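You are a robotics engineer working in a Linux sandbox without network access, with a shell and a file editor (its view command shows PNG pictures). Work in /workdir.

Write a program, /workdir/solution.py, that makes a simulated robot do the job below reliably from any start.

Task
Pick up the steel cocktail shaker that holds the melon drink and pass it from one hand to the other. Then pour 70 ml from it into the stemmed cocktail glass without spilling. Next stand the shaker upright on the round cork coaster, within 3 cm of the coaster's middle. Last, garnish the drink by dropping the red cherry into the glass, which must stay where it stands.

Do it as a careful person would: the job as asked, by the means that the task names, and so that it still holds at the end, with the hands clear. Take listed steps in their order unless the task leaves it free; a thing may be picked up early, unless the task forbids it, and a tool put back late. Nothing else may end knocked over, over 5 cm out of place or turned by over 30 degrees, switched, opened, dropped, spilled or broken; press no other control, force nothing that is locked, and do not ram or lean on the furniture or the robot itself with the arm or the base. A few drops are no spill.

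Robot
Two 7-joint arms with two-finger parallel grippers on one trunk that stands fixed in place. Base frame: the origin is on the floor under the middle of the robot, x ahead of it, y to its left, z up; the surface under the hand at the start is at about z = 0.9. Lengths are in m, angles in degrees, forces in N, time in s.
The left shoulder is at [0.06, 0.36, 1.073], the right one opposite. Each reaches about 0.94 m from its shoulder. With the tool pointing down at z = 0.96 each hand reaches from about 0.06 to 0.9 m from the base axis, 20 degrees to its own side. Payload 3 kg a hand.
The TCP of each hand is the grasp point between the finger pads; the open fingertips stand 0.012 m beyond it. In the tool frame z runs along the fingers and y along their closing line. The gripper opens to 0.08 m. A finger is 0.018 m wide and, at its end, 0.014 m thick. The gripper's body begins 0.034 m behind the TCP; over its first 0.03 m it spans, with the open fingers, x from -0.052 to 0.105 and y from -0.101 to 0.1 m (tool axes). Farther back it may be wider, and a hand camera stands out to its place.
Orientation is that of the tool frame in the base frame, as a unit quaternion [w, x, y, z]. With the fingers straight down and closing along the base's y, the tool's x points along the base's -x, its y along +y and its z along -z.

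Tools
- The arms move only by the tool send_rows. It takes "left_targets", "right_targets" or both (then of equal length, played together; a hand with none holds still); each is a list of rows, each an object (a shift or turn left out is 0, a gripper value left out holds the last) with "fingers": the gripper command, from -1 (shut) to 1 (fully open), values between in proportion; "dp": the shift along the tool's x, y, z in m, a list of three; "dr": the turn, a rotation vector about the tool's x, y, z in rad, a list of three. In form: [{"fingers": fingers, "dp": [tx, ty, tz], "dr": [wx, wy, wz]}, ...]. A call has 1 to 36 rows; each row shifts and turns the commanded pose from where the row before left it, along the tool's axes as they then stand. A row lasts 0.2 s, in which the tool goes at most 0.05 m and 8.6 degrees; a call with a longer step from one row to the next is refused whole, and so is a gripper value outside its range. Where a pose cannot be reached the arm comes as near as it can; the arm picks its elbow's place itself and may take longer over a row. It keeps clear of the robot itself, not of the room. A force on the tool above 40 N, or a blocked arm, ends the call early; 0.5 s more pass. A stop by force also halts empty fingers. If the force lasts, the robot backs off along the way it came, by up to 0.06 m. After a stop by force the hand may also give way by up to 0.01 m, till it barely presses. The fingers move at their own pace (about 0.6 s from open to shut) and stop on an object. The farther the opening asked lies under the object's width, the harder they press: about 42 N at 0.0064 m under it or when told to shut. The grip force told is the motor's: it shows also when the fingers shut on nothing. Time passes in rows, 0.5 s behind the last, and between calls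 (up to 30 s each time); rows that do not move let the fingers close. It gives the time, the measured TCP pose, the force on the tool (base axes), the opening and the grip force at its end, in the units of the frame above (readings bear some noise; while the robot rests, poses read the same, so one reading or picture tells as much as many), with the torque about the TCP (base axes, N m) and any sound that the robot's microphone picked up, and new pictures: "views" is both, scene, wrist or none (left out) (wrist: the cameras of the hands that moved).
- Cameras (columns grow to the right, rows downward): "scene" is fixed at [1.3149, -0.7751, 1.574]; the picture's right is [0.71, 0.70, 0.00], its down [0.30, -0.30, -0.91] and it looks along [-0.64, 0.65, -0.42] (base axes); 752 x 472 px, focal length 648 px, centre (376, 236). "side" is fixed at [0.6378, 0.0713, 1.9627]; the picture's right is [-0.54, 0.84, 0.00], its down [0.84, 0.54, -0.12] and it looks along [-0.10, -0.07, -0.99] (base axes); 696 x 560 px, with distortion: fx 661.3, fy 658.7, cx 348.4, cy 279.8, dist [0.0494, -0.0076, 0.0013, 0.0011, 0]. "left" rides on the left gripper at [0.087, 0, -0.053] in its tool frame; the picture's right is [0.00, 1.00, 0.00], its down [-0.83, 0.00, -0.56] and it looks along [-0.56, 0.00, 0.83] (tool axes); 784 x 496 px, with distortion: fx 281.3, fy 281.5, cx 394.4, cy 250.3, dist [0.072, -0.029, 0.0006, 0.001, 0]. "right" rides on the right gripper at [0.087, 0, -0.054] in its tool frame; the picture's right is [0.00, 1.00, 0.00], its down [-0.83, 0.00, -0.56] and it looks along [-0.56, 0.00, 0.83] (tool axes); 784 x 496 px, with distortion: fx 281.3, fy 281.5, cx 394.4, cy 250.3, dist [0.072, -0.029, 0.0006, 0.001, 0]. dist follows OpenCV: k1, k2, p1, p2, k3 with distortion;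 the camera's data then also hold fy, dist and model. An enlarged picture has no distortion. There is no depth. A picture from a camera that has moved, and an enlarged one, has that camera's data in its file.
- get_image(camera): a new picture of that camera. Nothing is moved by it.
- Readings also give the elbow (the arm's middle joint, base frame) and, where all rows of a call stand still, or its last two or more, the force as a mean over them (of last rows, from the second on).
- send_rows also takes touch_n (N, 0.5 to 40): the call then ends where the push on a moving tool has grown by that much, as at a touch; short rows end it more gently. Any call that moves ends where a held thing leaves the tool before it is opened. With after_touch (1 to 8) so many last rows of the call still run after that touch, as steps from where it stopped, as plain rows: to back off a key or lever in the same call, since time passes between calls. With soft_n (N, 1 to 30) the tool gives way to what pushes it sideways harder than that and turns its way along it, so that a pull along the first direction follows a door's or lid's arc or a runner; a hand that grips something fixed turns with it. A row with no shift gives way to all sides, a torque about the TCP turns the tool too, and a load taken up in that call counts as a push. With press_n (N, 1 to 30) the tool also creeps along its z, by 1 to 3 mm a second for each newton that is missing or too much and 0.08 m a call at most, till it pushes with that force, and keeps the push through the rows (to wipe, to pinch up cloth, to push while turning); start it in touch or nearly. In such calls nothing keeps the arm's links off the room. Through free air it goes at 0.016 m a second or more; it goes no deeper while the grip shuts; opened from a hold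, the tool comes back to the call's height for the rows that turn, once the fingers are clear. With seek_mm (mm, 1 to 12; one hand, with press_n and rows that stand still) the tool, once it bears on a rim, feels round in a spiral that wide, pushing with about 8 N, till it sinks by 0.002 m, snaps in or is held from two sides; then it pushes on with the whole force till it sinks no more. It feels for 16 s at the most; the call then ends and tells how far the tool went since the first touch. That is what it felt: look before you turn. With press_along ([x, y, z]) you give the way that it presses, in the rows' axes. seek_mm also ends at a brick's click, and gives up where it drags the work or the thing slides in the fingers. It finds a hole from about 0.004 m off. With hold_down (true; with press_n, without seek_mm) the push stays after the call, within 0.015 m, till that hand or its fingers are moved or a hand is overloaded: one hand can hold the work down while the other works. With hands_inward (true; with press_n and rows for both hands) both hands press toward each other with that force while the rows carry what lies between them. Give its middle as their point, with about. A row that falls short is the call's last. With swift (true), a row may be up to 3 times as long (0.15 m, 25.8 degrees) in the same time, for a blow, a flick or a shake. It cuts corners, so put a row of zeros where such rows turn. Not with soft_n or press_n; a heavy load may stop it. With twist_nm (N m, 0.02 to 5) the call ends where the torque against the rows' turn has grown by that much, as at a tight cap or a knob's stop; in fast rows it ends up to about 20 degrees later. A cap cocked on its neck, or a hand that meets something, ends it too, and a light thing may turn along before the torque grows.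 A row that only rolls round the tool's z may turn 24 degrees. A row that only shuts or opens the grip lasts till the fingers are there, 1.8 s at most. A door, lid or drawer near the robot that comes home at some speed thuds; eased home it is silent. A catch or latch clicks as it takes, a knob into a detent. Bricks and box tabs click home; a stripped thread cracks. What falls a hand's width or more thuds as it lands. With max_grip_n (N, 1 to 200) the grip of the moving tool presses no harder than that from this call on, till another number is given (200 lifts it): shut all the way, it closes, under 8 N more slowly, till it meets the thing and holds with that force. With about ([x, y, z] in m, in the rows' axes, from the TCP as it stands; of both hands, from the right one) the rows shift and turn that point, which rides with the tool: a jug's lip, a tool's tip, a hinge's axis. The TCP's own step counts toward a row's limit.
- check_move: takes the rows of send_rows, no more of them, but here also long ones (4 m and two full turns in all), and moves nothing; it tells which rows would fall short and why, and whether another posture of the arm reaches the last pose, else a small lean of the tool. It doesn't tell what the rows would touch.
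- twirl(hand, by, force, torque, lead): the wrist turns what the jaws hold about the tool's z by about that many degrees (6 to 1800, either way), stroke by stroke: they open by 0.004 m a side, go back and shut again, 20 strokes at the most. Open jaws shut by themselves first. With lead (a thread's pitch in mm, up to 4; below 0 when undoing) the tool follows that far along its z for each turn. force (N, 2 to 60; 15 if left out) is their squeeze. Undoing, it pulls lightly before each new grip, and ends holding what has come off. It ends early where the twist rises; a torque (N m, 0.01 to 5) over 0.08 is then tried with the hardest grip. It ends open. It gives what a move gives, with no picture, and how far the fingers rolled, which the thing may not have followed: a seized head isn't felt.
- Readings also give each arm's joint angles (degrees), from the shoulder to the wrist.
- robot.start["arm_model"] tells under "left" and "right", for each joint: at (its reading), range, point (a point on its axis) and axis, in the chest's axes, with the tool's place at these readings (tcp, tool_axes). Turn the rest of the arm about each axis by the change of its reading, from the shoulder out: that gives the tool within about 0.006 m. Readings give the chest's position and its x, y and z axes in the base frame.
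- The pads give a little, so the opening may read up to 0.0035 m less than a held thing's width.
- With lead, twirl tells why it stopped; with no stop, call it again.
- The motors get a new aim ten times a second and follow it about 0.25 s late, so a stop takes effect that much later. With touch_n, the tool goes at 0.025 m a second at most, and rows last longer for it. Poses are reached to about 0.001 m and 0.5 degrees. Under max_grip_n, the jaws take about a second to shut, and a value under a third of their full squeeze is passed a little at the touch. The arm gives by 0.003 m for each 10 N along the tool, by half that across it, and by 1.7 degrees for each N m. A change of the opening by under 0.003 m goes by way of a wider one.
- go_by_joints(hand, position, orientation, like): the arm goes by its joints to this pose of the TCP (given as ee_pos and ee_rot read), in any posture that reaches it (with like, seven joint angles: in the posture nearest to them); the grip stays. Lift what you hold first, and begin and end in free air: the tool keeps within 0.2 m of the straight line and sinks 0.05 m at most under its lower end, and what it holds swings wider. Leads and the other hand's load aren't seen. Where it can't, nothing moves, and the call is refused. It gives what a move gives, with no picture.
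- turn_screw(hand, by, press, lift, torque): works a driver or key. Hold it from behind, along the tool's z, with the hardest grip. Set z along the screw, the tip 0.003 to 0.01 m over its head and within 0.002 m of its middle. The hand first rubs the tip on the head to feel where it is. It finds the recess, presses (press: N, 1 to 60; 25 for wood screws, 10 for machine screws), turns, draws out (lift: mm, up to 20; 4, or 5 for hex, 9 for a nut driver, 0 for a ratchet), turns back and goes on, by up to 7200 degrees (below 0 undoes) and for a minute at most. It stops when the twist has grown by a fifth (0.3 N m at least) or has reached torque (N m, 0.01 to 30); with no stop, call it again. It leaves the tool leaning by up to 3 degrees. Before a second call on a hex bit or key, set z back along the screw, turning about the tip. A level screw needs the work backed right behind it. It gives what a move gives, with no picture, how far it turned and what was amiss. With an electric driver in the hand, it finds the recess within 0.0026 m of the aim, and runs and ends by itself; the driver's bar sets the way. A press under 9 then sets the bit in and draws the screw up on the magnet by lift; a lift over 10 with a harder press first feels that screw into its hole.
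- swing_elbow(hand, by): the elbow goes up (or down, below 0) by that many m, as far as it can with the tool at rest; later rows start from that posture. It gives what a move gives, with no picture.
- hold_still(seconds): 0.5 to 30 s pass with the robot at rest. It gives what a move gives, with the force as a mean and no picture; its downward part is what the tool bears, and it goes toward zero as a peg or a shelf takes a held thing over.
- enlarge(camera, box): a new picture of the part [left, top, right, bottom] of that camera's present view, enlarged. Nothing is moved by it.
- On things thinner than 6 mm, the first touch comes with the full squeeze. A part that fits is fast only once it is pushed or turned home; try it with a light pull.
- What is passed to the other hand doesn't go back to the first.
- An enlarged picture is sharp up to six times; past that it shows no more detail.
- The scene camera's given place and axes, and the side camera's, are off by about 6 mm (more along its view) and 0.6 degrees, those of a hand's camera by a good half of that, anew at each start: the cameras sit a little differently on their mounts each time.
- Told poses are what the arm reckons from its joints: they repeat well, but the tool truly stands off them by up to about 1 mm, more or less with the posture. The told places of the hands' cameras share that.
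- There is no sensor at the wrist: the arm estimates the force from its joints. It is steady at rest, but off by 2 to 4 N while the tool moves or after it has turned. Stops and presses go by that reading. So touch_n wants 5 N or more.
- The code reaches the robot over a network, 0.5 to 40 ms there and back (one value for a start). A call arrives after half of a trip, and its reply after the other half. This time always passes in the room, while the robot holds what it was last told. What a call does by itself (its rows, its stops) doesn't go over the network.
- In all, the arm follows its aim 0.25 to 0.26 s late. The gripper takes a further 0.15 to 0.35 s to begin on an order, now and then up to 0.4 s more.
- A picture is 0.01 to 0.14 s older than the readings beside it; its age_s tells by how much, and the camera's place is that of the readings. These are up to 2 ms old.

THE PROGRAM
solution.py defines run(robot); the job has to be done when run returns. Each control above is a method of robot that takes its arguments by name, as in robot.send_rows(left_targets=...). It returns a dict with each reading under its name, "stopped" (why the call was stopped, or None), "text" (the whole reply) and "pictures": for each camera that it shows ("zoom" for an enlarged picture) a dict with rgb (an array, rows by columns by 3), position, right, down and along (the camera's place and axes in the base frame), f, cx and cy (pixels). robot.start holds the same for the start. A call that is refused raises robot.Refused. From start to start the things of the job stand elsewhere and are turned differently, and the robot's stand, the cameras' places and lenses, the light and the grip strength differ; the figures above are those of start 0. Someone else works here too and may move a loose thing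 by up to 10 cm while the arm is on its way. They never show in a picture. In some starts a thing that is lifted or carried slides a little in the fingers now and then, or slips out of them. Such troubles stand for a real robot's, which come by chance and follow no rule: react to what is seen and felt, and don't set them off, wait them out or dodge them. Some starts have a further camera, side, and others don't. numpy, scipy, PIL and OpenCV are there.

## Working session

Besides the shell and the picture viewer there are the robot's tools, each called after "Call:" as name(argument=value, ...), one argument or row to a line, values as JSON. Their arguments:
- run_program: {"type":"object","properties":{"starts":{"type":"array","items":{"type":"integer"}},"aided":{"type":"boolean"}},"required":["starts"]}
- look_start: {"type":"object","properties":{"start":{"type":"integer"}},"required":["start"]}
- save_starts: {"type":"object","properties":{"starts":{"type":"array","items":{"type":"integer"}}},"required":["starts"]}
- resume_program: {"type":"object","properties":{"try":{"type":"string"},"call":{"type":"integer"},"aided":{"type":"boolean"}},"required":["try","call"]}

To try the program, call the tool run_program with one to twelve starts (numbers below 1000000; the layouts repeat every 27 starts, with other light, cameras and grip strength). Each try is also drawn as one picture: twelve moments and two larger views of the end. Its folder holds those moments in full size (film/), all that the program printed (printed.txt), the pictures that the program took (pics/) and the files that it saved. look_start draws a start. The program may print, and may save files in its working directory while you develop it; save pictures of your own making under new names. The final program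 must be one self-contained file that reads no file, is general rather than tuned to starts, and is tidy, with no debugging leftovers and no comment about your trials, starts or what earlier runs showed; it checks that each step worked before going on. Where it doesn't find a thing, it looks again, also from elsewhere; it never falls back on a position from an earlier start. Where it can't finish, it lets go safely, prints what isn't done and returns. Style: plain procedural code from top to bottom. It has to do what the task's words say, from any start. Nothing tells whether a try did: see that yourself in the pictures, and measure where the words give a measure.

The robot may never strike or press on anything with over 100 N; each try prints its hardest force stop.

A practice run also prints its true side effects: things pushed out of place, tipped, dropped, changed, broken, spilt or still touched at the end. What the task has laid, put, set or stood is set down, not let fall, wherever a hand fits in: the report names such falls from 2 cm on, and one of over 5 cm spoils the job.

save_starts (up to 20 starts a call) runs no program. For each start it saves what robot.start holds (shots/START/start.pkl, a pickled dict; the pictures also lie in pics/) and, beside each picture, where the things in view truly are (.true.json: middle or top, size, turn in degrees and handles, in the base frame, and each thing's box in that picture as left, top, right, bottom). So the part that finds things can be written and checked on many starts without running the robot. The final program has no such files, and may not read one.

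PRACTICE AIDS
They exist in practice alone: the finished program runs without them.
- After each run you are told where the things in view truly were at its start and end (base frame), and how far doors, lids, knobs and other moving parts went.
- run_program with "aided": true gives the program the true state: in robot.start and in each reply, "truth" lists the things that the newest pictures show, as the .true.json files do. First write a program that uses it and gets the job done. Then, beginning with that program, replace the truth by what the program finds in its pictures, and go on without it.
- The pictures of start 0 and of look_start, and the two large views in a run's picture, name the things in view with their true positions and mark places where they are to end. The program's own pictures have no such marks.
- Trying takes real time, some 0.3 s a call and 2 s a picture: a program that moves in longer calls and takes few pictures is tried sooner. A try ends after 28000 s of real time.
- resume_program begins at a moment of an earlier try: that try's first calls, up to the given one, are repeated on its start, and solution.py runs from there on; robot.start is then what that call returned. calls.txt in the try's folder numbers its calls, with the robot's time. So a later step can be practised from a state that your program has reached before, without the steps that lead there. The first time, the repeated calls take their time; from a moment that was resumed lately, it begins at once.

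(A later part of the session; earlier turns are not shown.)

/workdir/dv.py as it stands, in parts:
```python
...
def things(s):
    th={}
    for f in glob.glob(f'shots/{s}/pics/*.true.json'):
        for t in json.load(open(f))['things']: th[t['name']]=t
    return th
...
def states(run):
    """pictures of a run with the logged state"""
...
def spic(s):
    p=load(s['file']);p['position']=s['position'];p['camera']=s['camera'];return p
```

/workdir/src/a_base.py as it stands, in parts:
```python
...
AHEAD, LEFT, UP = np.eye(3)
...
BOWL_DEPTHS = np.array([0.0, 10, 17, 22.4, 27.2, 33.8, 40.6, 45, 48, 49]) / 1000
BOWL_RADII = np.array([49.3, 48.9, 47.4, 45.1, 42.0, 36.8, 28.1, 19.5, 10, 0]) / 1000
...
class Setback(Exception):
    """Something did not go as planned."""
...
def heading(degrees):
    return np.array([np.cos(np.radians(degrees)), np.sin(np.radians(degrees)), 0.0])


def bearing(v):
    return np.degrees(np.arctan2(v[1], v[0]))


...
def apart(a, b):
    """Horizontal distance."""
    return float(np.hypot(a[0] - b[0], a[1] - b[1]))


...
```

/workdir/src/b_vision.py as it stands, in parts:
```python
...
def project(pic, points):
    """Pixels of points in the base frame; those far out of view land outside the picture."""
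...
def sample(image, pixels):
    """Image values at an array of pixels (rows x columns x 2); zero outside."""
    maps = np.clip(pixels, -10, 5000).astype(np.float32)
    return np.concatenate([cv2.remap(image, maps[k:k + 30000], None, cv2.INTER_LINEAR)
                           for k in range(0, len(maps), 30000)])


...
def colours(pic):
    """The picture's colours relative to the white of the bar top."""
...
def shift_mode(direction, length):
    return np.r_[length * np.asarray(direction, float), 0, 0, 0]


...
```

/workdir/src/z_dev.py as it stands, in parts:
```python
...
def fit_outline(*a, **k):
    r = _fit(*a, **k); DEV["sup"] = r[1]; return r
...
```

```bash
cd /workdir && cat src/f_meter.py src/g_steps.py
```

```text
def box_around(pic, point, reach):
    """The part of a picture that shows what lies within reach of a point."""
    middle, half = project(pic, point), pic["f"] * reach / np.linalg.norm(point - pic["position"])
    return np.clip(np.r_[middle - [half, 0.8 * half], middle + [half, 0.8 * half]], 0, pic["rgb"].shape[1::-1] * 2).astype(int).tolist()


def drink_in_glass(w, box):
    """The drink in the glass in ml, from how high it stands on the bowl's far wall in the left camera's close-up."""
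    pic = corrected(w, "left", w.robot.enlarge(camera="left", box=box)["pictures"]["zoom"])
    (rim, _), support = fit_outline([pic], glass_outline, w.things["glass"], [shift_mode(axis, 0.004) for axis in np.eye(3)],
                                    strength=line_strength)
    if support < 0.5:
        raise Setback("the glass is no longer where the drink falls")
    depths = np.arange(0.004, BOWL_DEPTHS[-1], 0.0001)
    radii = np.interp(depths, BOWL_DEPTHS, BOWL_RADII)
    far = bearing(rim - pic["position"])
    wall = np.array([rim + radii[:, None] * heading(far + side) - depths[:, None] * UP for side in range(-45, 46, 3)])
    green = np.median(sample(colours(pic)[..., 1] - colours(pic)[..., 2], project(pic, wall)), axis=0)
    wet = np.flatnonzero(green > 0.25)
    if len(wet) < 10:
        return 0.0
    dry, full = np.median(green[max(wet[0] - 25, 0):max(wet[0] - 8, 1)]), np.median(green[wet[8:25]])
    share = np.clip((green - dry) / (full - dry), 0, 1)
    share[:max(wet[0] - 8, 0)], share[wet[0] + 8:] = 0, 1
    return float(np.sum(share * np.pi * radii ** 2) * 0.0001 * 1e6)


# ---------------------------------------------------------------- the steps

def barrel_grip(azimuth):
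    """The left hand's pose on the barrel, in the shaker's frame."""
    R = tool_axes(azimuth, 3)
    return BARREL_GRIP_H * UP - 0.002 * R[:, 2], R


def block_grip():
    """The right hand's pose on the block, in the shaker's frame."""
    return np.array([0.046, 0, BLOCK_GRIP_H]), tool_axes(180, 5)


def carried(w, shaker_pose):
    """The holding hand's pose that puts the shaker at a pose."""
    return chain(shaker_pose, inverse(w.hold))


def upright(pose):
    return pose[0], turn(UP, bearing(pose[1][:, 0]))


def meeting_poses(w):
    """Poses of the shaker at which the right hand can take it, each with a cost."""
    poses = [(np.array([x, y, CARRY_Z]), turn(UP, spin))
             for x, y, spin in product((0.5, 0.58), (0.1, 0.0, -0.12), (-90, -75, -60, -45, -30))]
    free = riding_balls(), obstacles_for(w, "right", but=("arm", "shaker"))
    paths = [[(shifted(chain(pose, block_grip()), back=back), *free) for back in (0.1, 0)] for pose in poses]
    grades = rehearse(w.arms["right"], [posture(w, "right")] * len(paths), paths)
    return [(pose, 1 - np.sqrt(grade) + abs(pose[0][1]) / 2 + abs(bearing(pose[1][:, 0]) + 70) / 400)
            for pose, grade in zip(poses, grades) if grade > 0]


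def ready_right_hand(w):
    """Turn the right hand toward the left one, well away from the things."""
    paths = [[((np.array([0.5, y, 1.28]), tool_axes(100, 4)), riding_balls(), obstacles_for(w, "right"))] for y in (-0.3, -0.36)]
    approach(w, "right", paths, [0, 0.05], "its waiting place")


def line_up_on_barrel(w):
    """Bring the open left hand just before the barrel, following the shaker if it is moved. Returns the grip."""
    meetings = meeting_poses(w)
    for _ in range(5):
        shaker = w.things["shaker"]
        everything, others = obstacles_for(w, "left"), obstacles_for(w, "left", but=("shaker",))
        but_right = obstacles_for(w, "left", but=("arm", "shaker"))
        grips, paths, costs = [], [], []
        for azimuth, (meeting, cost) in product((-38, -30, -20, -10, 10, 20, 30, 38), meetings):
            grip = barrel_grip(azimuth)
            pose, loaded = chain(shaker, grip), riding_balls(hold=inverse(grip))
            grips.append(grip)
            paths.append([(shifted(pose, 0.12, 0.1), riding_balls(), everything), (shifted(pose, 0, 0.07), riding_balls(), others),
                          (pose, riding_balls(), others), (shifted(pose, CARRY_Z - TABLE), loaded, others),
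                          (chain(meeting, grip), loaded, but_right), (shifted(chain(meeting, grip), back=0.1), riding_balls(), but_right)])
            costs.append(cost + abs(azimuth + 20) / 500 + 0.3 * (abs(azimuth) > 35))
        grip = grips[approach(w, "left", paths, costs, "the shaker")]
        pic = picture(w, "left")
        shift = spot(w, "shaker", [pic])
        spot(w, "glass", [pic])
        if shift is None:
            search(w, "shaker")
        elif shift < 0.02 and gap(shaker, w.things["shaker"])[1] < 12:
            move(w, "left", [shifted(chain(w.things["shaker"], grip), back=0.07)])
            shift = spot(w, "shaker", [picture(w, "left")])
            if shift is not None and shift < 0.012:
                return grip
            move(w, "left", [shifted(tool_pose(w, "left"), 0.1, 0.08)])
    raise Setback("the left hand could not be lined up on the shaker")


def let_go_of_shaker(w, hand, opening):
    """Open the hand on the standing shaker and draw it back."""
    set_fingers(w, hand, opening)
    if w.holder == hand:
        w.things["shaker"], w.holder = upright((at_height(held_shaker(w)[0], TABLE), held_shaker(w)[1])), None
    move(w, hand, [shifted(tool_pose(w, hand), back=0.075)], step=0.015)


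def lower_shaker(w, level):
    """Lower the upright shaker until it stands on what lies at this level."""
    hand, shaker = w.holder, upright(held_shaker(w))
    if shaker[0][2] > level + 0.012:
        move(w, hand, [carried(w, (at_height(shaker[0], level + 0.008), shaker[1]))], step=0.01)
    return send_path(w, hand, [carried(w, (at_height(shaker[0], level - 0.008), shaker[1]))], step=0.001, touch_n=6) is not None


def pick_up_shaker(w):
    for _ in range(5):
        grip = line_up_on_barrel(w)
        pose = chain(w.things["shaker"], grip)
        move(w, "left", [shifted(pose, back=0.05), pose], step=0.01)
        set_fingers(w, "left", 0)
        if 0.06 < width(w, "left") < 0.072:
            w.holder, w.hold, w.origin = "left", inverse(grip), w.things.pop("shaker")
            send_path(w, "left", [shifted(pose, 0.025)], step=0.008)
            seen = measure_hold(w, [picture(w, "left")])
            if width(w, "left") > 0.06 and seen and inverse(w.hold)[0][2] < 0.136:
                return
            lower_shaker(w, TABLE)
        let_go_of_shaker(w, "left", 0.08)
    raise Setback("the shaker did not stay in the left hand")


def pass_shaker(w):
    others = obstacles_for(w, "left")
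    meetings = meeting_poses(w)
    move(w, "left", [shifted(tool_pose(w, "left"), CARRY_Z - held_shaker(w)[0][2])], step=0.025)
    check_hold(w)
    paths = [[(carried(w, meeting), present_balls(w, "left"), others),
              (shifted(carried(w, meeting), back=0.1), riding_balls(), others)] for meeting, _ in meetings]
    meeting = meetings[choose(w, "left", paths, [cost for _, cost in meetings], "the right hand")][0]
    move(w, "left", [carried(w, meeting)], step=0.025, degrees=5)
    set_fingers(w, "right", 0.066)
    for _ in range(4):
        measure_hold(w, [picture(w, "left")])
        if tilt_of(held_shaker(w)[1]) > 4:
            move(w, "left", [carried(w, meeting)], step=0.01, degrees=3)
        move(w, "right", [shifted(chain(held_shaker(w), block_grip()), back=0.08)])
        before = held_shaker(w)
        if not measure_hold(w, [picture(w, hand) for hand in HANDS]) or gap(before, held_shaker(w))[1] > 8:
            continue
        pose = chain(held_shaker(w), block_grip())
        if send_path(w, "right", [shifted(pose, back=0.045), pose], step=0.01) is None:
            set_fingers(w, "right", 0)
            if 0.033 < width(w, "right") < 0.046:
                w.holder, w.hold = "right", inverse(block_grip())
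                let_go_of_shaker(w, "left", 0.08)
                return
            set_fingers(w, "right", 0.066)
        move(w, "right", [shifted(tool_pose(w, "right"), back=0.07)], step=0.015)
    raise Setback("the right hand did not get hold of the shaker's block")


def check_hold(w):
    if width(w, w.holder) < 0.028:
        w.holder = None
        raise Setback("the shaker has slipped out of the hand")
    measure_hold(w, [picture(w, w.holder)])


def pouring_pose(glass, azimuth, tilt):
    """The shaker's pose when it leans toward the azimuth with its lip just over the glass."""
    out, t = heading(azimuth), np.radians(max(tilt, 1))
    R = turn(np.cross(UP, out), tilt) @ turn(UP, azimuth - LIP_AZIMUTH)
    lift = max(min(0.17 * np.cos(t), 0.045 / np.tan(t)), 0.17 * np.cos(t) * np.clip((60 - tilt) / 30, 0, 1), 0)
    lip = glass + (0.02 + lift) * UP - 0.008 * out
    return lip - R @ (RIM_R * heading(LIP_AZIMUTH) + SHAKER_H * UP), R


def beside_glass(glass, azimuth):
    position, R = pouring_pose(glass, azimuth, 0)
    return at_height(position, CARRY_Z) - 0.07 * heading(azimuth), R


def stand_clear(w, hand):
    """Draw an empty hand back and up, toward its own side."""
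    here = tool_pose(w, hand)
    side = LEFT if hand == "left" else -LEFT
    shifts = list(product((0.1, 0.05, 0), (0.15, 0.08, 0), (0.12, 0.05, 0)))
    paths = [[((shifted(here, up, back)[0] + out * side, here[1]), present_balls(w, hand), obstacles_for(w, hand))] for back, up, out in shifts]
    move(w, hand, [paths[choose(w, hand, paths, [-2 * sum(shift) for shift in shifts], "stand clear")][0][0]])


def line_up_on_glass(w):
    """Bring the shaker beside the glass and the left camera opposite it. Returns the azimuth of the pour."""
    for _ in range(5):
        stand_clear(w, "left")
        check_hold(w)
        glass, obstacles = w.things["glass"][0], obstacles_for(w, "right")
        standing = obstacles_for(w, "right", but=("arm",))
        azimuths = (125, 115, 135, 105, 145, 95, 85)
        paths = [[(carried(w, beside_glass(glass, azimuth)), present_balls(w, "right"), obstacles)]
                 + [(carried(w, pouring_pose(glass, azimuth, tilt)), riding_balls(0.042), standing) for tilt in (0, 30, 60, 80, 98)]
                 for azimuth in azimuths]
        azimuth = azimuths[choose(w, "right", paths, [abs(a - 125) / 300 for a in azimuths], "the glass")]
        move(w, "right", [carried(w, beside_glass(glass, azimuth))], step=0.025, degrees=5)
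        swept = [as_obstacles(placed(pouring_pose(glass, azimuth, tilt), SHAKER_BALLS)) for tilt in (45, 65, 80, 95)]
        views = list(product(azimuth - 180 + np.arange(-45, 46, 15), (35, 42), (0.25, 0.3)))
        costs = [abs(view[0] - azimuth + 185) / 150 + (view[1] - 35) / 100 + view[2] for view in views]
        take_view(w, "left", glass - 0.02 * UP, views, costs, np.vstack([obstacles_for(w, "left")] + swept), but=("glass",))
        shift = spot(w, "glass", [picture(w, "left")])
        if shift is None:
            search(w, "glass")
        elif shift < 0.015:
            return azimuth
    raise Setback("the shaker could not be lined up on the glass")


def tip_shaker(w, azimuth, old, new):
    """Tip the shaker about its lip from one tilt to another."""
    tilts = np.linspace(old, new, 2 + int(abs(new - old) / 4))
    poses = [carried(w, pouring_pose(w.things["glass"][0], azimuth, tilt)) for tilt in tilts]
    move(w, "right", poses[1:], start=poses[0])


def pour(w):
    """Tip the shaker so that the flow dies down as the glass fills, and right it when the measure is reached."""
    azimuth = line_up_on_glass(w)
    box = box_around(picture(w, "left"), w.things["glass"][0] - 0.015 * UP, 0.07)
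    poured = drink_in_glass(w, box)
    check_hold(w)
    move(w, "right", [carried(w, pouring_pose(w.things["glass"][0], azimuth, 0))], step=0.02)
    tilt, step, then = 0, 52, w.now["clock"]
    try:
        while True:
            if tilt + step > 102:
                raise Setback(f"the shaker gave only {poured:.0f} ml")
            tip_shaker(w, azimuth, tilt, tilt + step)
            tilt, before = tilt + step, poured
            poured = drink_in_glass(w, box)
            flow, then = max(poured - before, 0) / (w.now["clock"] - then), w.now["clock"]
            if poured + 0.6 * flow > POUR_ML - 0.5:
                break
            wanted = np.clip((POUR_ML - poured) / 4, 1, 6)
            step = np.clip(0.15 * (wanted - flow), -1.5, 1) if poured > 1 else 3 if tilt < 68 else 1.5
    finally:
        tip_shaker(w, azimuth, tilt, 0)
    move(w, "right", [carried(w, beside_glass(w.things["glass"][0], azimuth))], step=0.02)
    poured = drink_in_glass(w, box)


def watch_coaster(w):
    coaster = w.things["coaster"][0]
    views = list(product(np.arange(-105, 16, 15), (30, 45), (0.3, 0.4, 0.5)))
    take_view(w, "left", coaster, views, [view[2] / 2 for view in views], obstacles_for(w, "left"), but=("shaker",))


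def stand_shaker_on_coaster(w):
    for _ in range(5):
        check_hold(w)
        coaster, obstacles = w.things["coaster"][0], obstacles_for(w, "right")
        paths, costs = [], []
        for azimuth in np.arange(-20, 121, 10):
            R = turn(UP, azimuth + 180)
            pose = carried(w, (coaster - 0.008 * R[:, 0], R))
            paths.append([(shifted(pose, CARRY_Z - COASTER_TOP), present_balls(w, "right"), obstacles),
                          (shifted(pose, 0.05), present_balls(w, "right"), obstacles), (pose, present_balls(w, "right"), obstacles),
                          (shifted(pose, 0, 0.08), riding_balls(), obstacles), (shifted(pose, 0.15, 0.1), riding_balls(), obstacles)])
            costs.append(abs(azimuth - 30) / 300)
        path = paths[choose(w, "right", paths, costs, "the coaster")]
        move(w, "right", [path[0][0], path[1][0]], step=0.025, degrees=5)
        watch_coaster(w)
        shift = spot(w, "coaster", [picture(w, camera) for camera in w.cameras if camera != "right"])
        if shift is not None and shift < 0.015:
            break
        move(w, "right", [path[0][0]])
        if shift is None:
            search(w, "coaster")
    else:
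        raise Setback("the shaker could not be lined up on the coaster")
    check_hold(w)
    R = upright(held_shaker(w))[1]
    move(w, "right", [carried(w, (w.things["coaster"][0] - 0.008 * R[:, 0] + 0.025 * UP, R))], step=0.01, degrees=3)
    lower_shaker(w, COASTER_TOP)
    let_go_of_shaker(w, "right", 0.07)
    stand_clear(w, "right")


def cherry_grip(cherry, azimuth, pitch):
    return at_height(cherry, TABLE + (0.0145 if pitch == 90 else 0.0175)), tool_axes(azimuth, pitch)


def drop_legs(w, azimuth, pitch, obstacles):
    pose = w.things["glass"][0] + (0.01 + 0.035 * np.cos(np.radians(pitch))) * UP, tool_axes(azimuth, pitch)
    return [(shifted(pose, 0.07), riding_balls(0.04), obstacles), (pose, HAND_BALLS, obstacles)]


def line_up_on_cherry(w):
    """Bring the hand that suits best just before the cherry, following it if it is moved. Returns hand and grip."""
    for _ in range(6):
        grips = list(product(np.arange(-180, 180, 22.5), (90, 72, 55)))
        costs = [(90 - pitch) / 200 + extra for extra, (_, pitch) in product((0, 0.1), grips)]
        paths, worth = {}, {}
        for hand in HANDS:
            free = riding_balls(0.05), obstacles_for(w, hand, but=("cherry",))
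            paths[hand] = []
            for drop_pitch, (azimuth, pitch) in product((75, 35), grips):
                pose = cherry_grip(w.things["cherry"][0], azimuth, pitch)
                above, before = shifted(pose, 0.15, 0.05), shifted(pose, back=0.05)
                paths[hand].append([(end, *free) for end in (above, before, pose, before, above)] + drop_legs(w, azimuth, drop_pitch, free[1]))
            plan = plan_approach(w, hand, paths[hand], costs)
            worth[hand] = plan[0] if plan else -np.inf
        hand = max(HANDS, key=worth.get)
        set_fingers(w, hand, 0.05)
        grip = grips[approach(w, hand, paths[hand], costs, "the cherry") % len(grips)]
        shift = spot(w, "cherry", [picture(w, hand)])
        if shift is None or shift < 0.02:
            move(w, hand, [shifted(cherry_grip(w.things["cherry"][0], *grip), back=0.05)], step=0.025)
            shift = spot(w, "cherry", [picture(w, hand)])
            if shift is not None and shift < 0.012:
                return hand, cherry_grip(w.things["cherry"][0], *grip)
            move(w, hand, [shifted(tool_pose(w, hand), 0.15)])
        stand_clear(w, hand)
        if shift is None:
            search(w, "cherry")
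    raise Setback("no hand could be lined up on the cherry")


def holds_cherry(w, hand):
    return 0.012 < width(w, hand) < 0.028


def drop_cherry(w, hand):
    """Carry the cherry over the glass and let it fall. Returns False if it is lost on the way."""
    for _ in range(4):
        ways = list(product(bearing(tool_pose(w, hand)[1][:, 0]) + np.array([0, -25, 25, -50, 50, -90, 90]), (75, 55, 35)))
        obstacles = obstacles_for(w, hand, but=("cherry",))
        paths = [drop_legs(w, *way, obstacles) for way in ways]
        try:
            way = ways[approach(w, hand, paths, [k / 200 for k in range(len(ways))], "the glass")]
        except Setback:
            if holds_cherry(w, hand):
                raise
        if not holds_cherry(w, hand):
            return False
        shift = spot(w, "glass", [picture(w, hand)])
        if shift is None:
            search(w, "glass")
        elif shift < 0.015:
            over, pose = (leg[0] for leg in drop_legs(w, *way, obstacles))
            send_path(w, hand, [over, pose], step=0.015)
            set_fingers(w, hand, 0.04)
            move(w, hand, [over], step=0.02)
            return True
    raise Setback("the cherry could not be lined up on the glass")


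def garnish(w):
    stand_clear(w, "left")
    for _ in range(5):
        hand, pose = line_up_on_cherry(w)
        send_path(w, hand, [shifted(pose, back=0.03), pose], step=0.008)
        set_fingers(w, hand, 0, max_grip_n=15)
        before = shifted(tool_pose(w, hand), back=0.05)
        if send_path(w, hand, [before, shifted(before, 0.15)], step=0.02) or not holds_cherry(w, hand):
            set_fingers(w, hand, 0.05)
            move(w, hand, [before, shifted(before, 0.15)] if tool_pose(w, hand)[0][2] < before[0][2] else [shifted(before, 0.15)])
        elif drop_cherry(w, hand):
            stand_clear(w, hand)
            return
        search(w, "cherry")
    raise Setback("the cherry did not get into the glass")


def run(robot):
    w = SimpleNamespace(robot=robot, now=robot.start, cameras=list(robot.start["pictures"]), things={}, holder=None, hold=None,
                        arms={hand: read_arm(robot.start, hand) for hand in HANDS}, offsets={hand: np.zeros(3) for hand in HANDS})
    survey(w)
    ready_right_hand(w)
    pick_up_shaker(w)
    pass_shaker(w)
    pour(w)
    stand_shaker_on_coaster(w)
    garnish(w)
```

```bash
cd /workdir && cat src/z_dev.py dv.py fake.py t13.py mos.py; ls runs
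```

```text
# ================= development logging only
import pickle, os, time
np.set_printoptions(precision=4, suppress=True, linewidth=170)
DEV = {"truth": {}, "n": 0}
NAMES = {"shaker": "right cocktail shaker", "glass": "cocktail glass", "coaster": "coaster", "cherry": "cocktail cherry"}
class Logged:
    def __init__(s, robot):
        s.r = robot; s.start = robot.start; s.Refused = robot.Refused; s.keep(robot.start)
    def keep(s, r):
        for t in r.get("truth") or []: DEV["truth"][t["name"]] = t
    def __getattr__(s, name):
        def call(**k):
            r = getattr(s.r, name)(**k); s.keep(r); DEV["n"] += 1
            if "clock" in r and name not in ("get_image", "enlarge") and (r["stopped"] or len(k.get("right_targets", [0, 0])) != 1 or "fingers" in k["right_targets"][0]):
                h = "left" if "left_targets" in k else "right" if "right_targets" in k else k.get("hand", "right")
                rows = k.get(h + "_targets", [])
                print(f'   #{DEV["n"]} {r["clock"]:.0f}s {name[:4]} {h[0]}{len(rows)}', np.round(r[h + "_ee_pos"], 3), np.round(r[h + "_joint angles"]).astype(int), "F", r[h + "_contact_force"], "w", r[h + "_grip_width"], r[h + "_grip_force"], "STOP " + str(r["stopped"]) if r["stopped"] else "", r.get("sound") or r.get("sounds") or "")
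                extra = [l for l in r["text"].split("\n") if not l.startswith(("left", "right", "chest", "clock"))]
                if extra and not r["stopped"]: print("      text:", extra)
            return r
        return call
def true_of(name):
    t = DEV["truth"].get(NAMES[name])
    return t and {k: v for k, v in t.items() if k in ("centre", "yaw", "tilt", "foot_top_z")}
_spot = spot
def spot(w, name, pics):
    shift = _spot(w, name, pics); p = w.things.get(name); t = true_of(name)
    c = p and p[0] + (p[1] @ [0.016, 0, 0] if name == "shaker" else 0)
    print(f'  SPOT #{DEV["n"]}', name, [q["camera"] for q in pics], "shift", shift if shift is None else round(shift, 4), c, p and round(bearing(p[1][:, 0]), 1), "ERR", t and p and ((c - t["centre"])[:2] * 1000).round(1))
    return shift
_fit = fit_outline
def fit_outline(*a, **k):
    r = _fit(*a, **k); DEV["sup"] = r[1]; return r
_mh = measure_hold
def measure_hold(w, pics):
    old = w.hold; ok = _mh(w, pics); p = held_shaker(w); g = inverse(w.hold)
    print(f'  HOLD #{DEV["n"]}', [q["camera"] for q in pics], f'sup {DEV["sup"]:.2f} tcp', g[0], "pitch %.1f" % -np.degrees(np.arcsin(g[1][2, 2])), "mid", p[0] + p[1] @ [0.016, 0, 0.079], "tilt %.1f yaw %.1f" % (tilt_of(p[1]), bearing(p[1][:, 0]) - 90), true_of("shaker"))
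    return ok
_best = best_of
def best_of(g, c):
    k = _best(g, c); DEV["grade"] = g[k] if k is not None else 0; return k
def _wrap(name):
    f = globals()[name]
    def g(w, hand, paths, costs, purpose):
        k = f(w, hand, paths, costs, purpose); R = paths[k][0][0][1]
        print(f'  PLAN {hand} {purpose}: {DEV["grade"]:.2f} az {bearing(R[:, 0] + R[:, 2]):.0f} pitch {-np.degrees(np.arcsin(R[2, 2])):.0f}'); return k
    globals()[name] = g
for _n in ("choose", "approach"): _wrap(_n)
_picture = corrected
def corrected(w, camera, pic):
    DEV["w"] = w; out = _picture(w, camera, pic)
    with open("state.pkl", "ab") as f:
        pickle.dump({"n": DEV["n"], "camera": camera, "zoom": "dist" not in pic and camera in HANDS, "position": out["position"], "things": dict(w.things), "holder": w.holder, "hold": w.hold, "tools": {h: tool_pose(w, h) for h in HANDS}, "truth": dict(DEV["truth"]), "clock": w.now["clock"]}, f)
    return out
_dg = drink_in_glass
def drink_in_glass(w, box):
    v = _dg(w, box); print(f'  METER {w.now["clock"]:.1f}s tilt {tilt_of(held_shaker(w)[1]):.1f} ml {v:.1f} sup {DEV["sup"]:.2f}', true_of("shaker")); return v
KNOCK = True
if KNOCK:
    def stand_shaker_on_coaster(w):
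        p, R = tool_pose(w, "left"); g = w.things["glass"][0]
        move(w, "right", [shifted(tool_pose(w, "right"), 0.12)])
        set_fingers(w, "left", 0)
        d = unit(at_height(g - p, 0))
        send_path(w, "left", [(at_height(p, 1.025), R), (at_height(g, 1.025) + 0.03 * d, R)], step=0.02)
        w.robot.hold_still(seconds=8)
    def garnish(w): pass
_run = run
def run(robot):
    _run(Logged(robot))
import json,pickle,glob,time,sys,os
for f in sorted(glob.glob('/workdir/src/[a-y]_*.py')): exec(compile(open(f).read(),f,'exec'))
np.set_printoptions(precision=4,suppress=True,linewidth=170)
def things(s):
    th={}
    for f in glob.glob(f'shots/{s}/pics/*.true.json'):
        for t in json.load(open(f))['things']: th[t['name']]=t
    return th
def truth(s):
    th=things(s)
    o=[np.array(th[k]['centre']) for k in ('right cocktail shaker','cocktail glass','coaster','cocktail cherry')]
    o[0]=o[0]-[0.016,0,0.079];return o
def tpose(r,h):
    q=r[h+'_ee_rot'];return np.array(r[h+'_ee_pos'],float),Rotation.from_quat([*q[1:],q[0]]).as_matrix()
def load(f):
    d=json.load(open(f.replace('.png','.json')))
    for k in ('position','right','down','along','dist'):
        if k in d: d[k]=np.array(d[k],float)
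    d['camera']=f.split('_')[-1][:-4]
    d['rgb']=cv2.imread(f)[:,:,::-1].copy();return d
def start(s,cal=True):
    d=pickle.load(open(f'shots/{s}/start.pkl','rb'))
    for c,p in d['pictures'].items():
        p['camera']=c
        if c in HANDS and cal:
            t=tpose(d,c);o=pad_offset(p,t);p['off']=o
            if o is not None: p['position']=p['position']+t[1]@o
    return d
def overlay(pic,outline_from,pose,s=1,col=(0,255,0),im=None):
    if im is None: im=cv2.resize(pic['rgb'][:,:,::-1],None,fx=s,fy=s,interpolation=cv2.INTER_CUBIC)
    o=outline_from(pose[1].T@(pic['position']-pose[0]))
    for u in project(pic,o[:,:3]@pose[1].T+pose[0]):
        if abs(u).max()<3000: cv2.circle(im,tuple(np.round(((u+0.5)*s-0.5)*16).astype(int)),16,col,-1,cv2.LINE_AA,4)
    return im
def states(run):
    """pictures of a run with the logged state"""
    S=[]
    with open(f'runs/{run}/state.pkl','rb') as f:
        while True:
            try: S.append(pickle.load(f))
            except EOFError: break
    files=sorted(glob.glob(f'runs/{run}/pics/*.png'));out=[];used=set()
    for s in S:
        if not isinstance(s,dict): continue
        name='zoom' if s['zoom'] else s['camera']
        fs=[f for f in files if f.endswith('_'+name+'.png') and f not in used]
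        if not fs: continue
        used.add(fs[0]);s['file']=fs[0];out.append(s)
    return out
def spic(s):
    p=load(s['file']);p['position']=s['position'];p['camera']=s['camera'];return p
exec(open('dv.py').read())
import traceback
class Fake:
    class Refused(Exception): pass
    def __init__(s,n):
        s.start=pickle.load(open(f'shots/{n}/start.pkl','rb'));s.A={h:read_arm(s.start,h) for h in HANDS}
        s.q={h:np.radians([s.start[h+'_joint angles']]) for h in HANDS};s.w={h:0.08 for h in HANDS};s.log=[];s.t=0;s.next=0.067
    def reply(s):
        r={'stopped':None}
        for h in HANDS:
            p,R=arm_frames(s.A[h],s.q[h])[:2]
            r[h+'_ee_pos']=p[0];r[h+'_ee_rot']=np.roll(Rotation.from_matrix(R[0]).as_quat(),1);r[h+'_joint angles']=np.degrees(s.q[h][0]);r[h+'_grip_width']=s.w[h]
        return r
    def send_rows(s,**k):
        for h in HANDS:
            p,R=[a[0] for a in arm_frames(s.A[h],s.q[h])[:2]]
            for row in k.get(h+'_targets',[]):
                s.t+=0.2
                if 'fingers' in row:
                    o=(row['fingers']+1)*0.04;s.w[h]=o if o>0.001 else (0.021 if 'max_grip_n' in k else 0.067 if h=='left' else 0.036)
                else:
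                    p=p+R@row['dp'];R=R@Rotation.from_rotvec(row['dr']).as_matrix()
                    q=s.q[h].copy();q[0,2]*=0.993
                    s.q[h],_=solve_joints(s.A[h],q,p[None],R[None],3,0)
        s.t+=0.5;r=s.reply()
        if 'touch_n' in k: r['stopped']='touch'
        return r
    def go_by_joints(s,hand,position,orientation,like):
        R=Rotation.from_quat(np.roll(orientation,-1)).as_matrix();q=np.radians([like]);q[0,2]*=0.85
        s.q[hand],_=solve_joints(s.A[hand],q,np.array([position]),R[None],10,0);s.log.append('GJ'+hand[0]);return s.reply()
    def hold_still(s,seconds): return s.reply()
def picture(w,c): return None
def measure_hold(w,p): return True
def spot(w,n,p): return 0.0
_best=best_of
def best_of(g,c):
    k=_best(g,c);LAST[0]=(g[k] if k is not None else 0,k);return k
LAST=[0]
_choose=choose
def choose(w,hand,paths,costs,purpose):
    k=_choose(w,hand,paths,costs,purpose)
    if purpose!='stand clear' or LAST[0][0]<0.5: w.robot.log.append(f'{purpose[4:9]}:{LAST[0][0]:.2f}@{bearing(paths[k][1 if len(paths[k])>1 else 0][0][1][:,2]):.0f}')
    return k
_approach=approach
def approach(w,hand,paths,costs,purpose):
    k=_approach(w,hand,paths,costs,purpose);g=rehearse(w.arms[hand],[posture(w,hand)],[paths[k]])[0];R=paths[k][0][0][1]
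    w.robot.log.append(f'{hand[0]}{purpose[4:9] if purpose[0]!="a" else "view"}:{g:.2f}@{bearing(R[:,0]+R[:,2]):.0f}/{-np.degrees(np.arcsin(R[2,2])):.0f}');return k
def survey(w):
    w.things={'shaker':(at_height(T[0],TABLE),np.eye(3)),'glass':(at_height(T[1],GLASS_TOP),np.eye(3)),'coaster':(at_height(T[2],COASTER_TOP),np.eye(3)),'cherry':(T[3],np.eye(3))}
jit=float(sys.argv[1]);rng=np.random.default_rng(int(sys.argv[2]))
for n in [int(a) for a in sys.argv[3:]] or range(27):
    T=truth(n);r=Fake(n);t=time.time();tag=''
    while jit:
        k=rng.integers(4);p=T[k]+heading(rng.uniform(0,360))*jit*rng.uniform(0.5,1)
        if p[0]>0.49 and all(apart(p,T[j])>(0.085 if 3 in (j,k) else 0.13) for j in range(4) if j!=k): tag=f'{k}{(p-T[k])[:2].round(2)}';T[k]=p;break
    try: run(r)
    except Setback as e: r.log.append('FAIL '+str(e))
    print(n,tag,*r.log,f'{r.t:.0f}s cpu{time.time()-t:.0f}',flush=True)
exec(open('dv.py').read())
from t12 import rim_of,free_pool
corrected=lambda w,c,p:p
for run in sys.argv[1:]:
    for s in [s for s in states(run) if s['zoom']]:
        p=spic(s);w=SimpleNamespace(things=s['things'],robot=SimpleNamespace(enlarge=lambda **k:{'pictures':{'zoom':p}}))
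        try: print(s['file'][-12:],round(drink_in_glass(w,0),1),free_pool(p,rim_of(p,s['things']['glass'][0])[0]))
        except Setback as e: print(e)
import sys,cv2,numpy as np
out=sys.argv[1];cols=int(sys.argv[2]);w=int(sys.argv[3]);fs=sys.argv[4:]
ims=[]
for f in fs:
    im=cv2.imread(f);h=int(w*0.64);s=min(w/im.shape[1],h/im.shape[0])
    im=cv2.resize(im,None,fx=s,fy=s,interpolation=cv2.INTER_AREA if s<1 else cv2.INTER_CUBIC)
    c=np.zeros((h,w,3),np.uint8);c[:im.shape[0],:im.shape[1]]=im[:h,:w]
    cv2.putText(c,'/'.join(f.split('/')[-3:]).replace('/pics','')[-34:],(3,14),0,0.45,(0,0,255),1);ims.append(c)
while len(ims)%cols: ims.append(ims[0]*0)
cv2.imwrite(out,np.vstack([np.hstack(ims[i:i+cols]) for i in range(0,len(ims),cols)]))
003_start12
004_start12
005_start0
006_start0
007_start0
008_start2
009_start2
010_start2
011_start0
011_start12
011_start5
```

```bash
cd /workdir && grep METER runs/011_start5/printed.txt | cut -c1-60 | tail -45; cat t12.py; ls runs/011_start5/pics | tail -50 | tr '\n' ' '
```

```text
  METER 51.6s tilt 0.1 ml 0.0 sup 0.97 {'centre': [0.752, 0.
  METER 58.0s tilt 51.9 ml 0.0 sup 0.97 {'centre': [0.746, 0
  METER 58.9s tilt 55.0 ml 0.0 sup 0.98 {'centre': [0.746, 0
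  METER 59.8s tilt 57.8 ml 0.0 sup 0.97 {'centre': [0.746, 0
  METER 60.7s tilt 61.0 ml 0.0 sup 0.98 {'centre': [0.746, 0
  METER 61.6s tilt 63.8 ml 0.0 sup 0.98 {'centre': [0.747, 0
  METER 62.7s tilt 66.9 ml 0.0 sup 0.98 {'centre': [0.746, 0
  METER 63.6s tilt 69.9 ml 0.0 sup 0.98 {'centre': [0.746, 0
  METER 64.5s tilt 71.5 ml 0.0 sup 0.98 {'centre': [0.745, 0
  METER 65.4s tilt 72.7 ml 0.0 sup 0.98 {'centre': [0.745, 0
  METER 66.3s tilt 74.4 ml 0.0 sup 0.98 {'centre': [0.745, 0
  METER 67.2s tilt 76.1 ml 0.0 sup 0.98 {'centre': [0.744, 0
  METER 68.0s tilt 77.4 ml 0.0 sup 0.98 {'centre': [0.744, 0
  METER 68.9s tilt 78.8 ml 2.1 sup 0.95 {'centre': [0.743, 0
  METER 69.8s tilt 79.2 ml 8.6 sup 0.96 {'centre': [0.743, 0
  METER 70.7s tilt 79.2 ml 20.2 sup 0.97 {'centre': [0.743, 
  METER 71.6s tilt 78.4 ml 18.1 sup 0.96 {'centre': [0.743, 
  METER 72.5s tilt 78.8 ml 19.7 sup 0.98 {'centre': [0.743, 
  METER 73.4s tilt 79.6 ml 20.4 sup 0.98 {'centre': [0.743, 
  METER 74.3s tilt 80.6 ml 24.8 sup 0.96 {'centre': [0.743, 
  METER 75.2s tilt 80.6 ml 28.6 sup 0.96 {'centre': [0.743, 
  METER 76.1s tilt 80.9 ml 34.8 sup 0.96 {'centre': [0.742, 
  METER 77.0s tilt 80.9 ml 34.8 sup 0.97 {'centre': [0.743, 
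  METER 77.9s tilt 81.7 ml 37.7 sup 0.97 {'centre': [0.742, 
  METER 78.8s tilt 82.1 ml 46.9 sup 0.96 {'centre': [0.743, 
  METER 79.7s tilt 81.7 ml 53.3 sup 0.95 {'centre': [0.743, 
  METER 80.6s tilt 81.0 ml 52.1 sup 0.97 {'centre': [0.742, 
  METER 81.5s tilt 81.8 ml 58.2 sup 0.98 {'centre': [0.743, 
  METER 82.3s tilt 81.6 ml 64.3 sup 0.96 {'centre': [0.743, 
  METER 83.2s tilt 80.3 ml 64.5 sup 0.96 {'centre': [0.743, 
  METER 84.1s tilt 80.3 ml 59.2 sup 0.97 {'centre': [0.743, 
  METER 85.0s tilt 80.8 ml 59.0 sup 0.97 {'centre': [0.742, 
  METER 85.9s tilt 81.2 ml 58.9 sup 0.98 {'centre': [0.743, 
  METER 86.8s tilt 81.8 ml 58.8 sup 0.97 {'centre': [0.742, 
  METER 87.7s tilt 81.8 ml 59.2 sup 0.97 {'centre': [0.742, 
  METER 88.6s tilt 82.2 ml 65.2 sup 0.96 {'centre': [0.743, 
  METER 89.5s tilt 81.5 ml 67.2 sup 0.96 {'centre': [0.743, 
  METER 90.4s tilt 81.5 ml 67.2 sup 0.96 {'centre': [0.743, 
  METER 91.3s tilt 81.5 ml 67.3 sup 0.96 {'centre': [0.743, 
  METER 92.2s tilt 81.5 ml 67.4 sup 0.96 {'centre': [0.743, 
  METER 93.1s tilt 81.5 ml 62.2 sup 0.98 {'centre': [0.743, 
  METER 94.0s tilt 82.0 ml 67.8 sup 0.96 {'centre': [0.742, 
  METER 100.2s tilt 0.4 ml 62.5 sup 0.97 {'centre': [0.76, 0
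exec(open('dv.py').read())
from scipy.optimize import least_squares
def rim_of(p,c):
    (c,_),sup=fit_outline([p],glass_outline,(c,np.eye(3)),[shift_mode(a,0.004) for a in np.eye(3)],strength=line_strength);return c,sup
def free_pool(p,c):
    col=colours(p);g=col[...,1]-col[...,2];far=bearing(c-p['position']);E=[]
    inner=np.zeros(g.shape,np.float32);cv2.fillPoly(inner,[project(p,circle(c,0.048,100)[:,:3]).astype(np.int32)],1)
    u0=project(p,c-0.048*heading(far))+[0,-2]
    for a in np.radians(np.arange(-85,86,2.)):
        t=np.arange(6,260,0.25);line=u0+t[:,None]*[np.sin(a),-np.cos(a)];v=sample(g,line[None])[0];ok=sample(inner,line[None])[0]>0.99
        d=(np.roll(v,6)-np.roll(v,-6))*np.roll(ok,-24)*np.roll(ok,24);d[:8]=0;d[-8:]=0;k=d.argmax()
        if d[k]>0.2 and 8<k<len(t)-9 and v[min(k+20,len(v)-1)]<0.2: E.append(u0+np.average(t[k-8:k+9],weights=np.maximum(d[k-8:k+9],0)**2)*np.array([np.sin(a),-np.cos(a)]))
    if len(E)<15: return None
    L=np.array([sight_line(p,a) for a in E])
    def f(x):
        P=p['position']+L*((c[2]-x[1]-p['position'][2])/L[:,2])[:,None];return (np.hypot(*(P-c)[:,:2].T)-x[0])*1000
    r=min((least_squares(f,x0,loss='cauchy',f_scale=0.1,x_scale=1e-3,bounds=([0,0],[0.05,0.06])) for x0 in ([0.04,0.03],[0.03,0.04],[0.044,0.02],[0.02,0.047])),key=lambda r:r.cost)
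    return r.x*1000,np.median(abs(r.fun)),len(E)
if __name__=='__main__':
  for run in sys.argv[1:]:
    for s in [s for s in states(run) if s['zoom']]:
        p=spic(s);c,sup=rim_of(p,s['things']['glass'][0]);print(s['file'][-12:],c,f'{sup:.2f}',free_pool(p,c))
078_zoom.json 078_zoom.png 081_zoom.json 081_zoom.png 083_zoom.json 083_zoom.png 085_zoom.json 085_zoom.png 087_zoom.json 087_zoom.png 089_zoom.json 089_zoom.png 091_zoom.json 091_zoom.png 094_zoom.json 094_zoom.png 096_zoom.json 096_zoom.png 098_zoom.json 098_zoom.png 100_zoom.json 100_zoom.png 102_zoom.json 102_zoom.png 104_zoom.json 104_zoom.png 107_zoom.json 107_zoom.png 109_zoom.json 109_zoom.png 111_zoom.json 111_zoom.png 113_zoom.json 113_zoom.png 115_zoom.json 115_zoom.png 117_zoom.json 117_zoom.png 120_zoom.json 120_zoom.png 122_zoom.json 122_zoom.png 124_zoom.json 124_zoom.png 126_zoom.json 126_zoom.png 128_zoom.json 128_zoom.png 132_zoom.json 132_zoom.png 
```

```bash
cd /workdir && grep METER runs/011_start0/printed.txt | cut -c1-60 | tail -40; ls runs/011_start0; cat runs/011_start0/calls.txt | tail -20
```

```text
  METER 50.3s tilt 0.1 ml 0.0 sup 0.96 {'centre': [0.83, -0.
  METER 56.3s tilt 51.5 ml 0.0 sup 0.97 {'centre': [0.816, -
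  METER 57.2s tilt 54.7 ml 0.0 sup 0.97 {'centre': [0.817, -
  METER 58.1s tilt 58.0 ml 0.0 sup 0.97 {'centre': [0.817, -
  METER 59.0s tilt 60.6 ml 0.0 sup 0.97 {'centre': [0.817, -
  METER 60.0s tilt 63.7 ml 0.0 sup 0.97 {'centre': [0.817, -
  METER 60.9s tilt 66.6 ml 0.0 sup 0.97 {'centre': [0.817, -
  METER 61.7s tilt 69.9 ml 0.0 sup 0.97 {'centre': [0.816, -
  METER 62.8s tilt 71.3 ml 0.0 sup 0.97 {'centre': [0.816, -
  METER 63.6s tilt 72.8 ml 0.0 sup 0.97 {'centre': [0.815, -
  METER 64.5s tilt 74.1 ml 0.0 sup 0.97 {'centre': [0.814, -
  METER 65.4s tilt 75.7 ml 0.0 sup 0.97 {'centre': [0.814, -
  METER 66.2s tilt 77.1 ml 0.0 sup 0.97 {'centre': [0.814, -
  METER 67.1s tilt 79.0 ml 0.9 sup 0.92 {'centre': [0.813, -
  METER 68.2s tilt 80.2 ml 13.4 sup 0.91 {'centre': [0.813, 
  METER 69.0s tilt 79.6 ml 23.6 sup 0.96 {'centre': [0.813, 
  METER 70.0s tilt 78.5 ml 27.6 sup 0.97 {'centre': [0.813, 
  METER 70.8s tilt 78.6 ml 27.9 sup 0.97 {'centre': [0.814, 
  METER 71.7s tilt 79.5 ml 27.9 sup 0.97 {'centre': [0.813, 
  METER 72.6s tilt 80.5 ml 30.9 sup 0.95 {'centre': [0.813, 
  METER 73.5s tilt 81.0 ml 34.1 sup 0.94 {'centre': [0.813, 
  METER 74.4s tilt 81.6 ml 38.1 sup 0.94 {'centre': [0.812, 
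  METER 75.3s tilt 81.4 ml 46.1 sup 0.97 {'centre': [0.812, 
  METER 76.2s tilt 81.4 ml 45.3 sup 0.96 {'centre': [0.812, 
  METER 77.0s tilt 82.0 ml 46.2 sup 0.96 {'centre': [0.813, 
  METER 77.9s tilt 82.6 ml 50.3 sup 0.95 {'centre': [0.812, 
  METER 78.9s tilt 82.8 ml 60.9 sup 0.95 {'centre': [0.812, 
  METER 79.8s tilt 81.5 ml 57.3 sup 0.95 {'centre': [0.812, 
  METER 80.7s tilt 82.0 ml 66.5 sup 0.97 {'centre': [0.812, 
  METER 86.9s tilt 0.3 ml 66.5 sup 0.96 {'centre': [0.831, -
calls.txt
film
film.png
pics
printed.txt
solution.py
state.pkl
74 75.3 s enlarge
75 76.2 s send_rows
76 76.2 s enlarge
77 77.0 s send_rows
78 77.0 s enlarge
79 77.9 s send_rows
80 77.9 s enlarge
81 78.9 s send_rows
82 78.9 s enlarge
83 79.8 s send_rows
84 79.8 s enlarge
85 80.7 s send_rows
86 80.7 s enlarge
87 85.5 s send_rows
88 86.9 s send_rows
89 86.9 s enlarge
90 88.3 s send_rows
91 90.1 s send_rows
92 93.2 s send_rows
93 101.7 s hold_still
```

```bash
cd /workdir && python3 - <<'E'
import cv2,numpy as np
fs=[f'runs/011_start5/pics/{n}_zoom.png' for n in (122,124,126,128,132,107)]
ims=[]
for f in fs:
    im=cv2.imread(f);print(im.shape)
    c=im[60:420,110:680].copy();cv2.putText(c,f[-12:],(3,14),0,0.5,(0,0,255),1);ims.append(cv2.resize(c,None,fx=0.8,fy=0.8,interpolation=cv2.INTER_AREA))
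cv2.imwrite('/tmp/a.png',np.vstack([np.hstack(ims[:3]),np.hstack(ims[3:])]))
E
python3 t13.py 011_start5 2>&1 | tail -18
```

```text
(501, 784, 3)
(501, 784, 3)
(501, 784, 3)
(501, 784, 3)
(501, 784, 3)
(501, 784, 3)
094_zoom.png 53.3 (array([41.1033, 30.2241]), np.float64(0.9300811757910268), 72)
096_zoom.png 52.1 (array([40.2413, 29.6545]), np.float64(0.21327857745019607), 77)
098_zoom.png 58.2 (array([41.0405, 28.5138]), np.float64(0.08714406604268254), 77)
100_zoom.png 64.3 (array([41.9808, 27.3723]), np.float64(0.10104159635376808), 75)
102_zoom.png 64.5 (array([41.888 , 27.2109]), np.float64(0.09108566151186381), 77)
104_zoom.png 59.2 (array([41.1604, 28.3301]), np.float64(0.09200575887005624), 77)
107_zoom.png 59.0 (array([41.0994, 28.3168]), np.float64(0.09232046250643583), 77)
109_zoom.png 58.9 (array([41.5215, 28.6047]), np.float64(0.08964171530370657), 77)
111_zoom.png 58.8 (array([41.1108, 28.3467]), np.float64(0.08807077434989236), 77)
113_zoom.png 59.2 (array([41.1352, 28.3121]), np.float64(0.10818407443540651), 77)
115_zoom.png 65.2 (array([41.9248, 27.0851]), np.float64(0.05387864165642964), 75)
117_zoom.png 67.2 (array([42.1701, 26.7145]), np.float64(0.0914523363643241), 77)
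120_zoom.png 67.2 (array([42.2534, 26.777 ]), np.float64(0.09071551389734644), 77)
122_zoom.png 67.3 (array([42.1641, 26.6879]), np.float64(0.08078433027927656), 77)
124_zoom.png 67.4 (array([42.1716, 26.6983]), np.float64(0.08712092557277423), 77)
126_zoom.png 62.2 (array([42.0805, 28.024 ]), np.float64(0.09919836919129038), 77)
128_zoom.png 67.8 (array([42.1888, 26.5713]), np.float64(0.09714408332128083), 77)
132_zoom.png 62.5 (array([41.8922, 27.7729]), np.float64(0.18631496712854384), 77)
```

View /tmp/a.png

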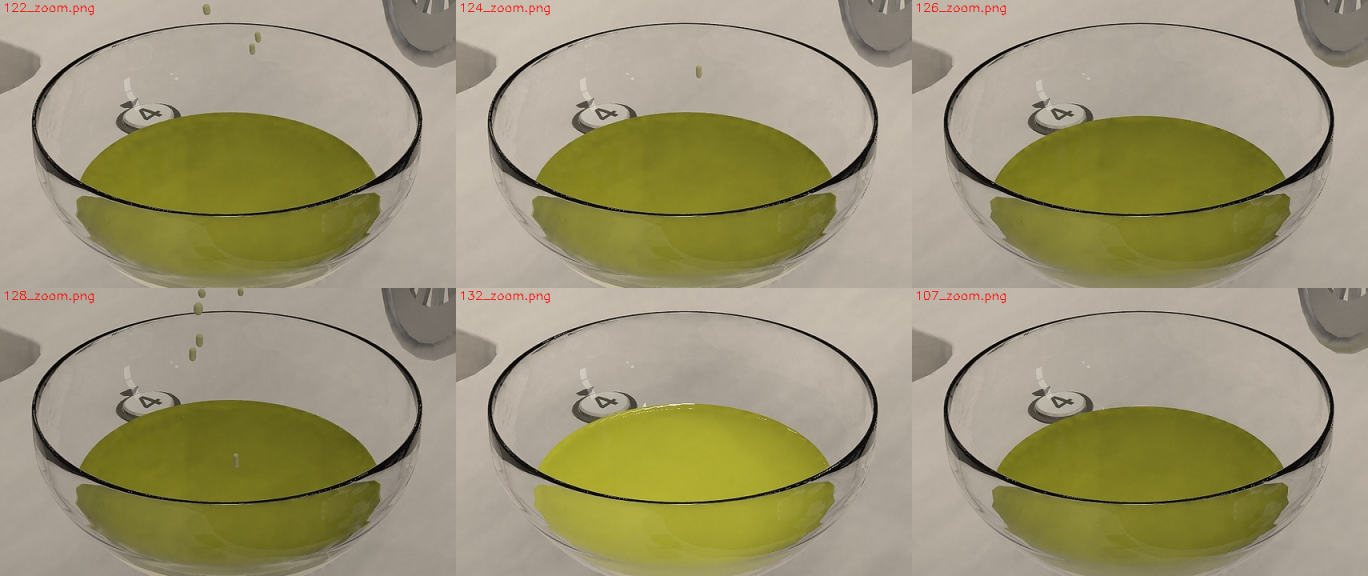

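```bash
cd /workdir && cat > src/f_meter.py <<'E'
def box_around(pic, point, reach):
    """The part of a picture that shows what lies within reach of a point."""
    middle, half = project(pic, point), pic["f"] * reach / np.linalg.norm(point - pic["position"])
    corners = np.r_[middle - [half, 0.8 * half], middle + [half, 0.8 * half]]
    return np.clip(corners, 0, pic["rgb"].shape[1::-1] * 2).astype(int).tolist()


def drink_in_glass(w, box):
    """The drink in the glass in ml, from how high it stands on the bowl's far wall in a close-up."""
    pic = corrected(w, "left", w.robot.enlarge(camera="left", box=box)["pictures"]["zoom"])
    modes = [shift_mode(axis, 0.004) for axis in np.eye(3)]
    (rim, _), support = fit_outline([pic], glass_outline, w.things["glass"], modes, strength=line_strength)
    if support < 0.5 or apart(rim, w.things["glass"][0]) > 0.012:
        raise Setback("the glass is no longer where the drink falls")
    depths = np.arange(0.004, BOWL_DEPTHS[-1], 0.0001)
    radii = np.interp(depths, BOWL_DEPTHS, BOWL_RADII)
    far = bearing(rim - pic["position"])
    wall = np.array([rim + radii[:, None] * heading(far + side) - depths[:, None] * UP for side in range(-60, 61, 2)])
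    red, green, blue = np.moveaxis(sample(colours(pic), project(pic, wall)), -1, 0)
    wet = np.clip(((2 * green - red - blue) / (green + 0.1) - 0.2) / 0.3, 0, 1).mean(axis=0)
    rise = np.maximum(np.diff(wet, prepend=wet[0]), 0)
    window = np.ones(11)
    jumps = np.convolve(rise, window, "same")
    level = int(np.argmax(jumps))
    if jumps[level] < 0.25:
        return 0.0
    volumes = np.cumsum(np.pi * radii[::-1] ** 2)[::-1] * 0.0001 * 1e6
    return float(np.convolve(rise * volumes, window, "same")[level] / jumps[level])


E
cat > t13.py <<'E'
exec(open('dv.py').read())
corrected=lambda w,c,p:p
for run in sys.argv[1:]:
    out=[]
    for s in [s for s in states(run) if s['zoom']]:
        p=spic(s);w=SimpleNamespace(things=s['things'],robot=SimpleNamespace(enlarge=lambda **k:{'pictures':{'zoom':p}}))
        try: out.append(f"{drink_in_glass(w,0):.1f}")
        except Setback as e: out.append('X')
    print(run,*out)
E
python3 t13.py 011_start0 011_start5 011_start12; grep METER runs/011_start12/printed.txt | awk '{printf "%s/%s ",$4,$6}'
```

```text
011_start0 0.0 0.0 0.0 0.0 0.0 0.0 0.0 0.0 0.0 0.0 0.0 0.0 0.0 0.0 12.6 23.5 27.4 27.9 27.9 29.2 33.7 37.8 46.2 45.8 46.8 49.6 58.7 57.3 65.9 66.1
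011_start5 0.0 0.0 0.0 0.0 0.0 0.0 0.0 0.0 0.0 0.0 0.0 0.0 0.1 2.1 8.4 0.6 16.8 19.4 20.4 24.4 28.9 34.3 34.6 37.5 46.4 54.6 51.8 57.9 64.1 64.2 59.0 58.7 58.6 58.6 58.9 64.9 66.8 66.9 66.9 67.0 61.9 67.5 62.4
011_start12 0.0 0.0 0.0 0.0 0.0 0.0 0.0 0.0 0.0 0.0 0.0 0.0 0.1 0.1 0.1 22.8 22.2 29.0 32.8 29.6 29.5 35.1 40.9 43.3 45.2 49.3 54.7 57.3 58.7 59.2 59.5 59.8 62.4 64.6 65.8 66.0 68.5 75.8 85.5 90.6 98.1 109.0 105.6
0.1/0.0 51.7/0.0 54.8/0.0 57.8/0.0 60.6/0.0 63.9/0.0 67.2/0.0 69.8/0.0 71.2/0.0 72.9/0.0 74.4/0.0 76.0/0.0 77.3/0.0 78.8/0.0 80.4/8.7 79.7/23.7 78.5/22.2 79.3/29.3 78.7/33.2 78.8/30.0 79.7/29.8 80.7/35.4 80.7/41.2 80.7/43.7 81.2/45.7 81.7/49.3 81.8/55.0 81.8/57.7 81.3/59.3 81.3/59.8 81.7/59.9 82.2/60.3 82.2/61.9 82.2/62.5 82.7/49.8 83.2/45.5 84.2/34.6 85.4/23.6 85.9/21.8 86.7/18.9 87.9/11.8 88.7/107.7 0.2/106.3 
```

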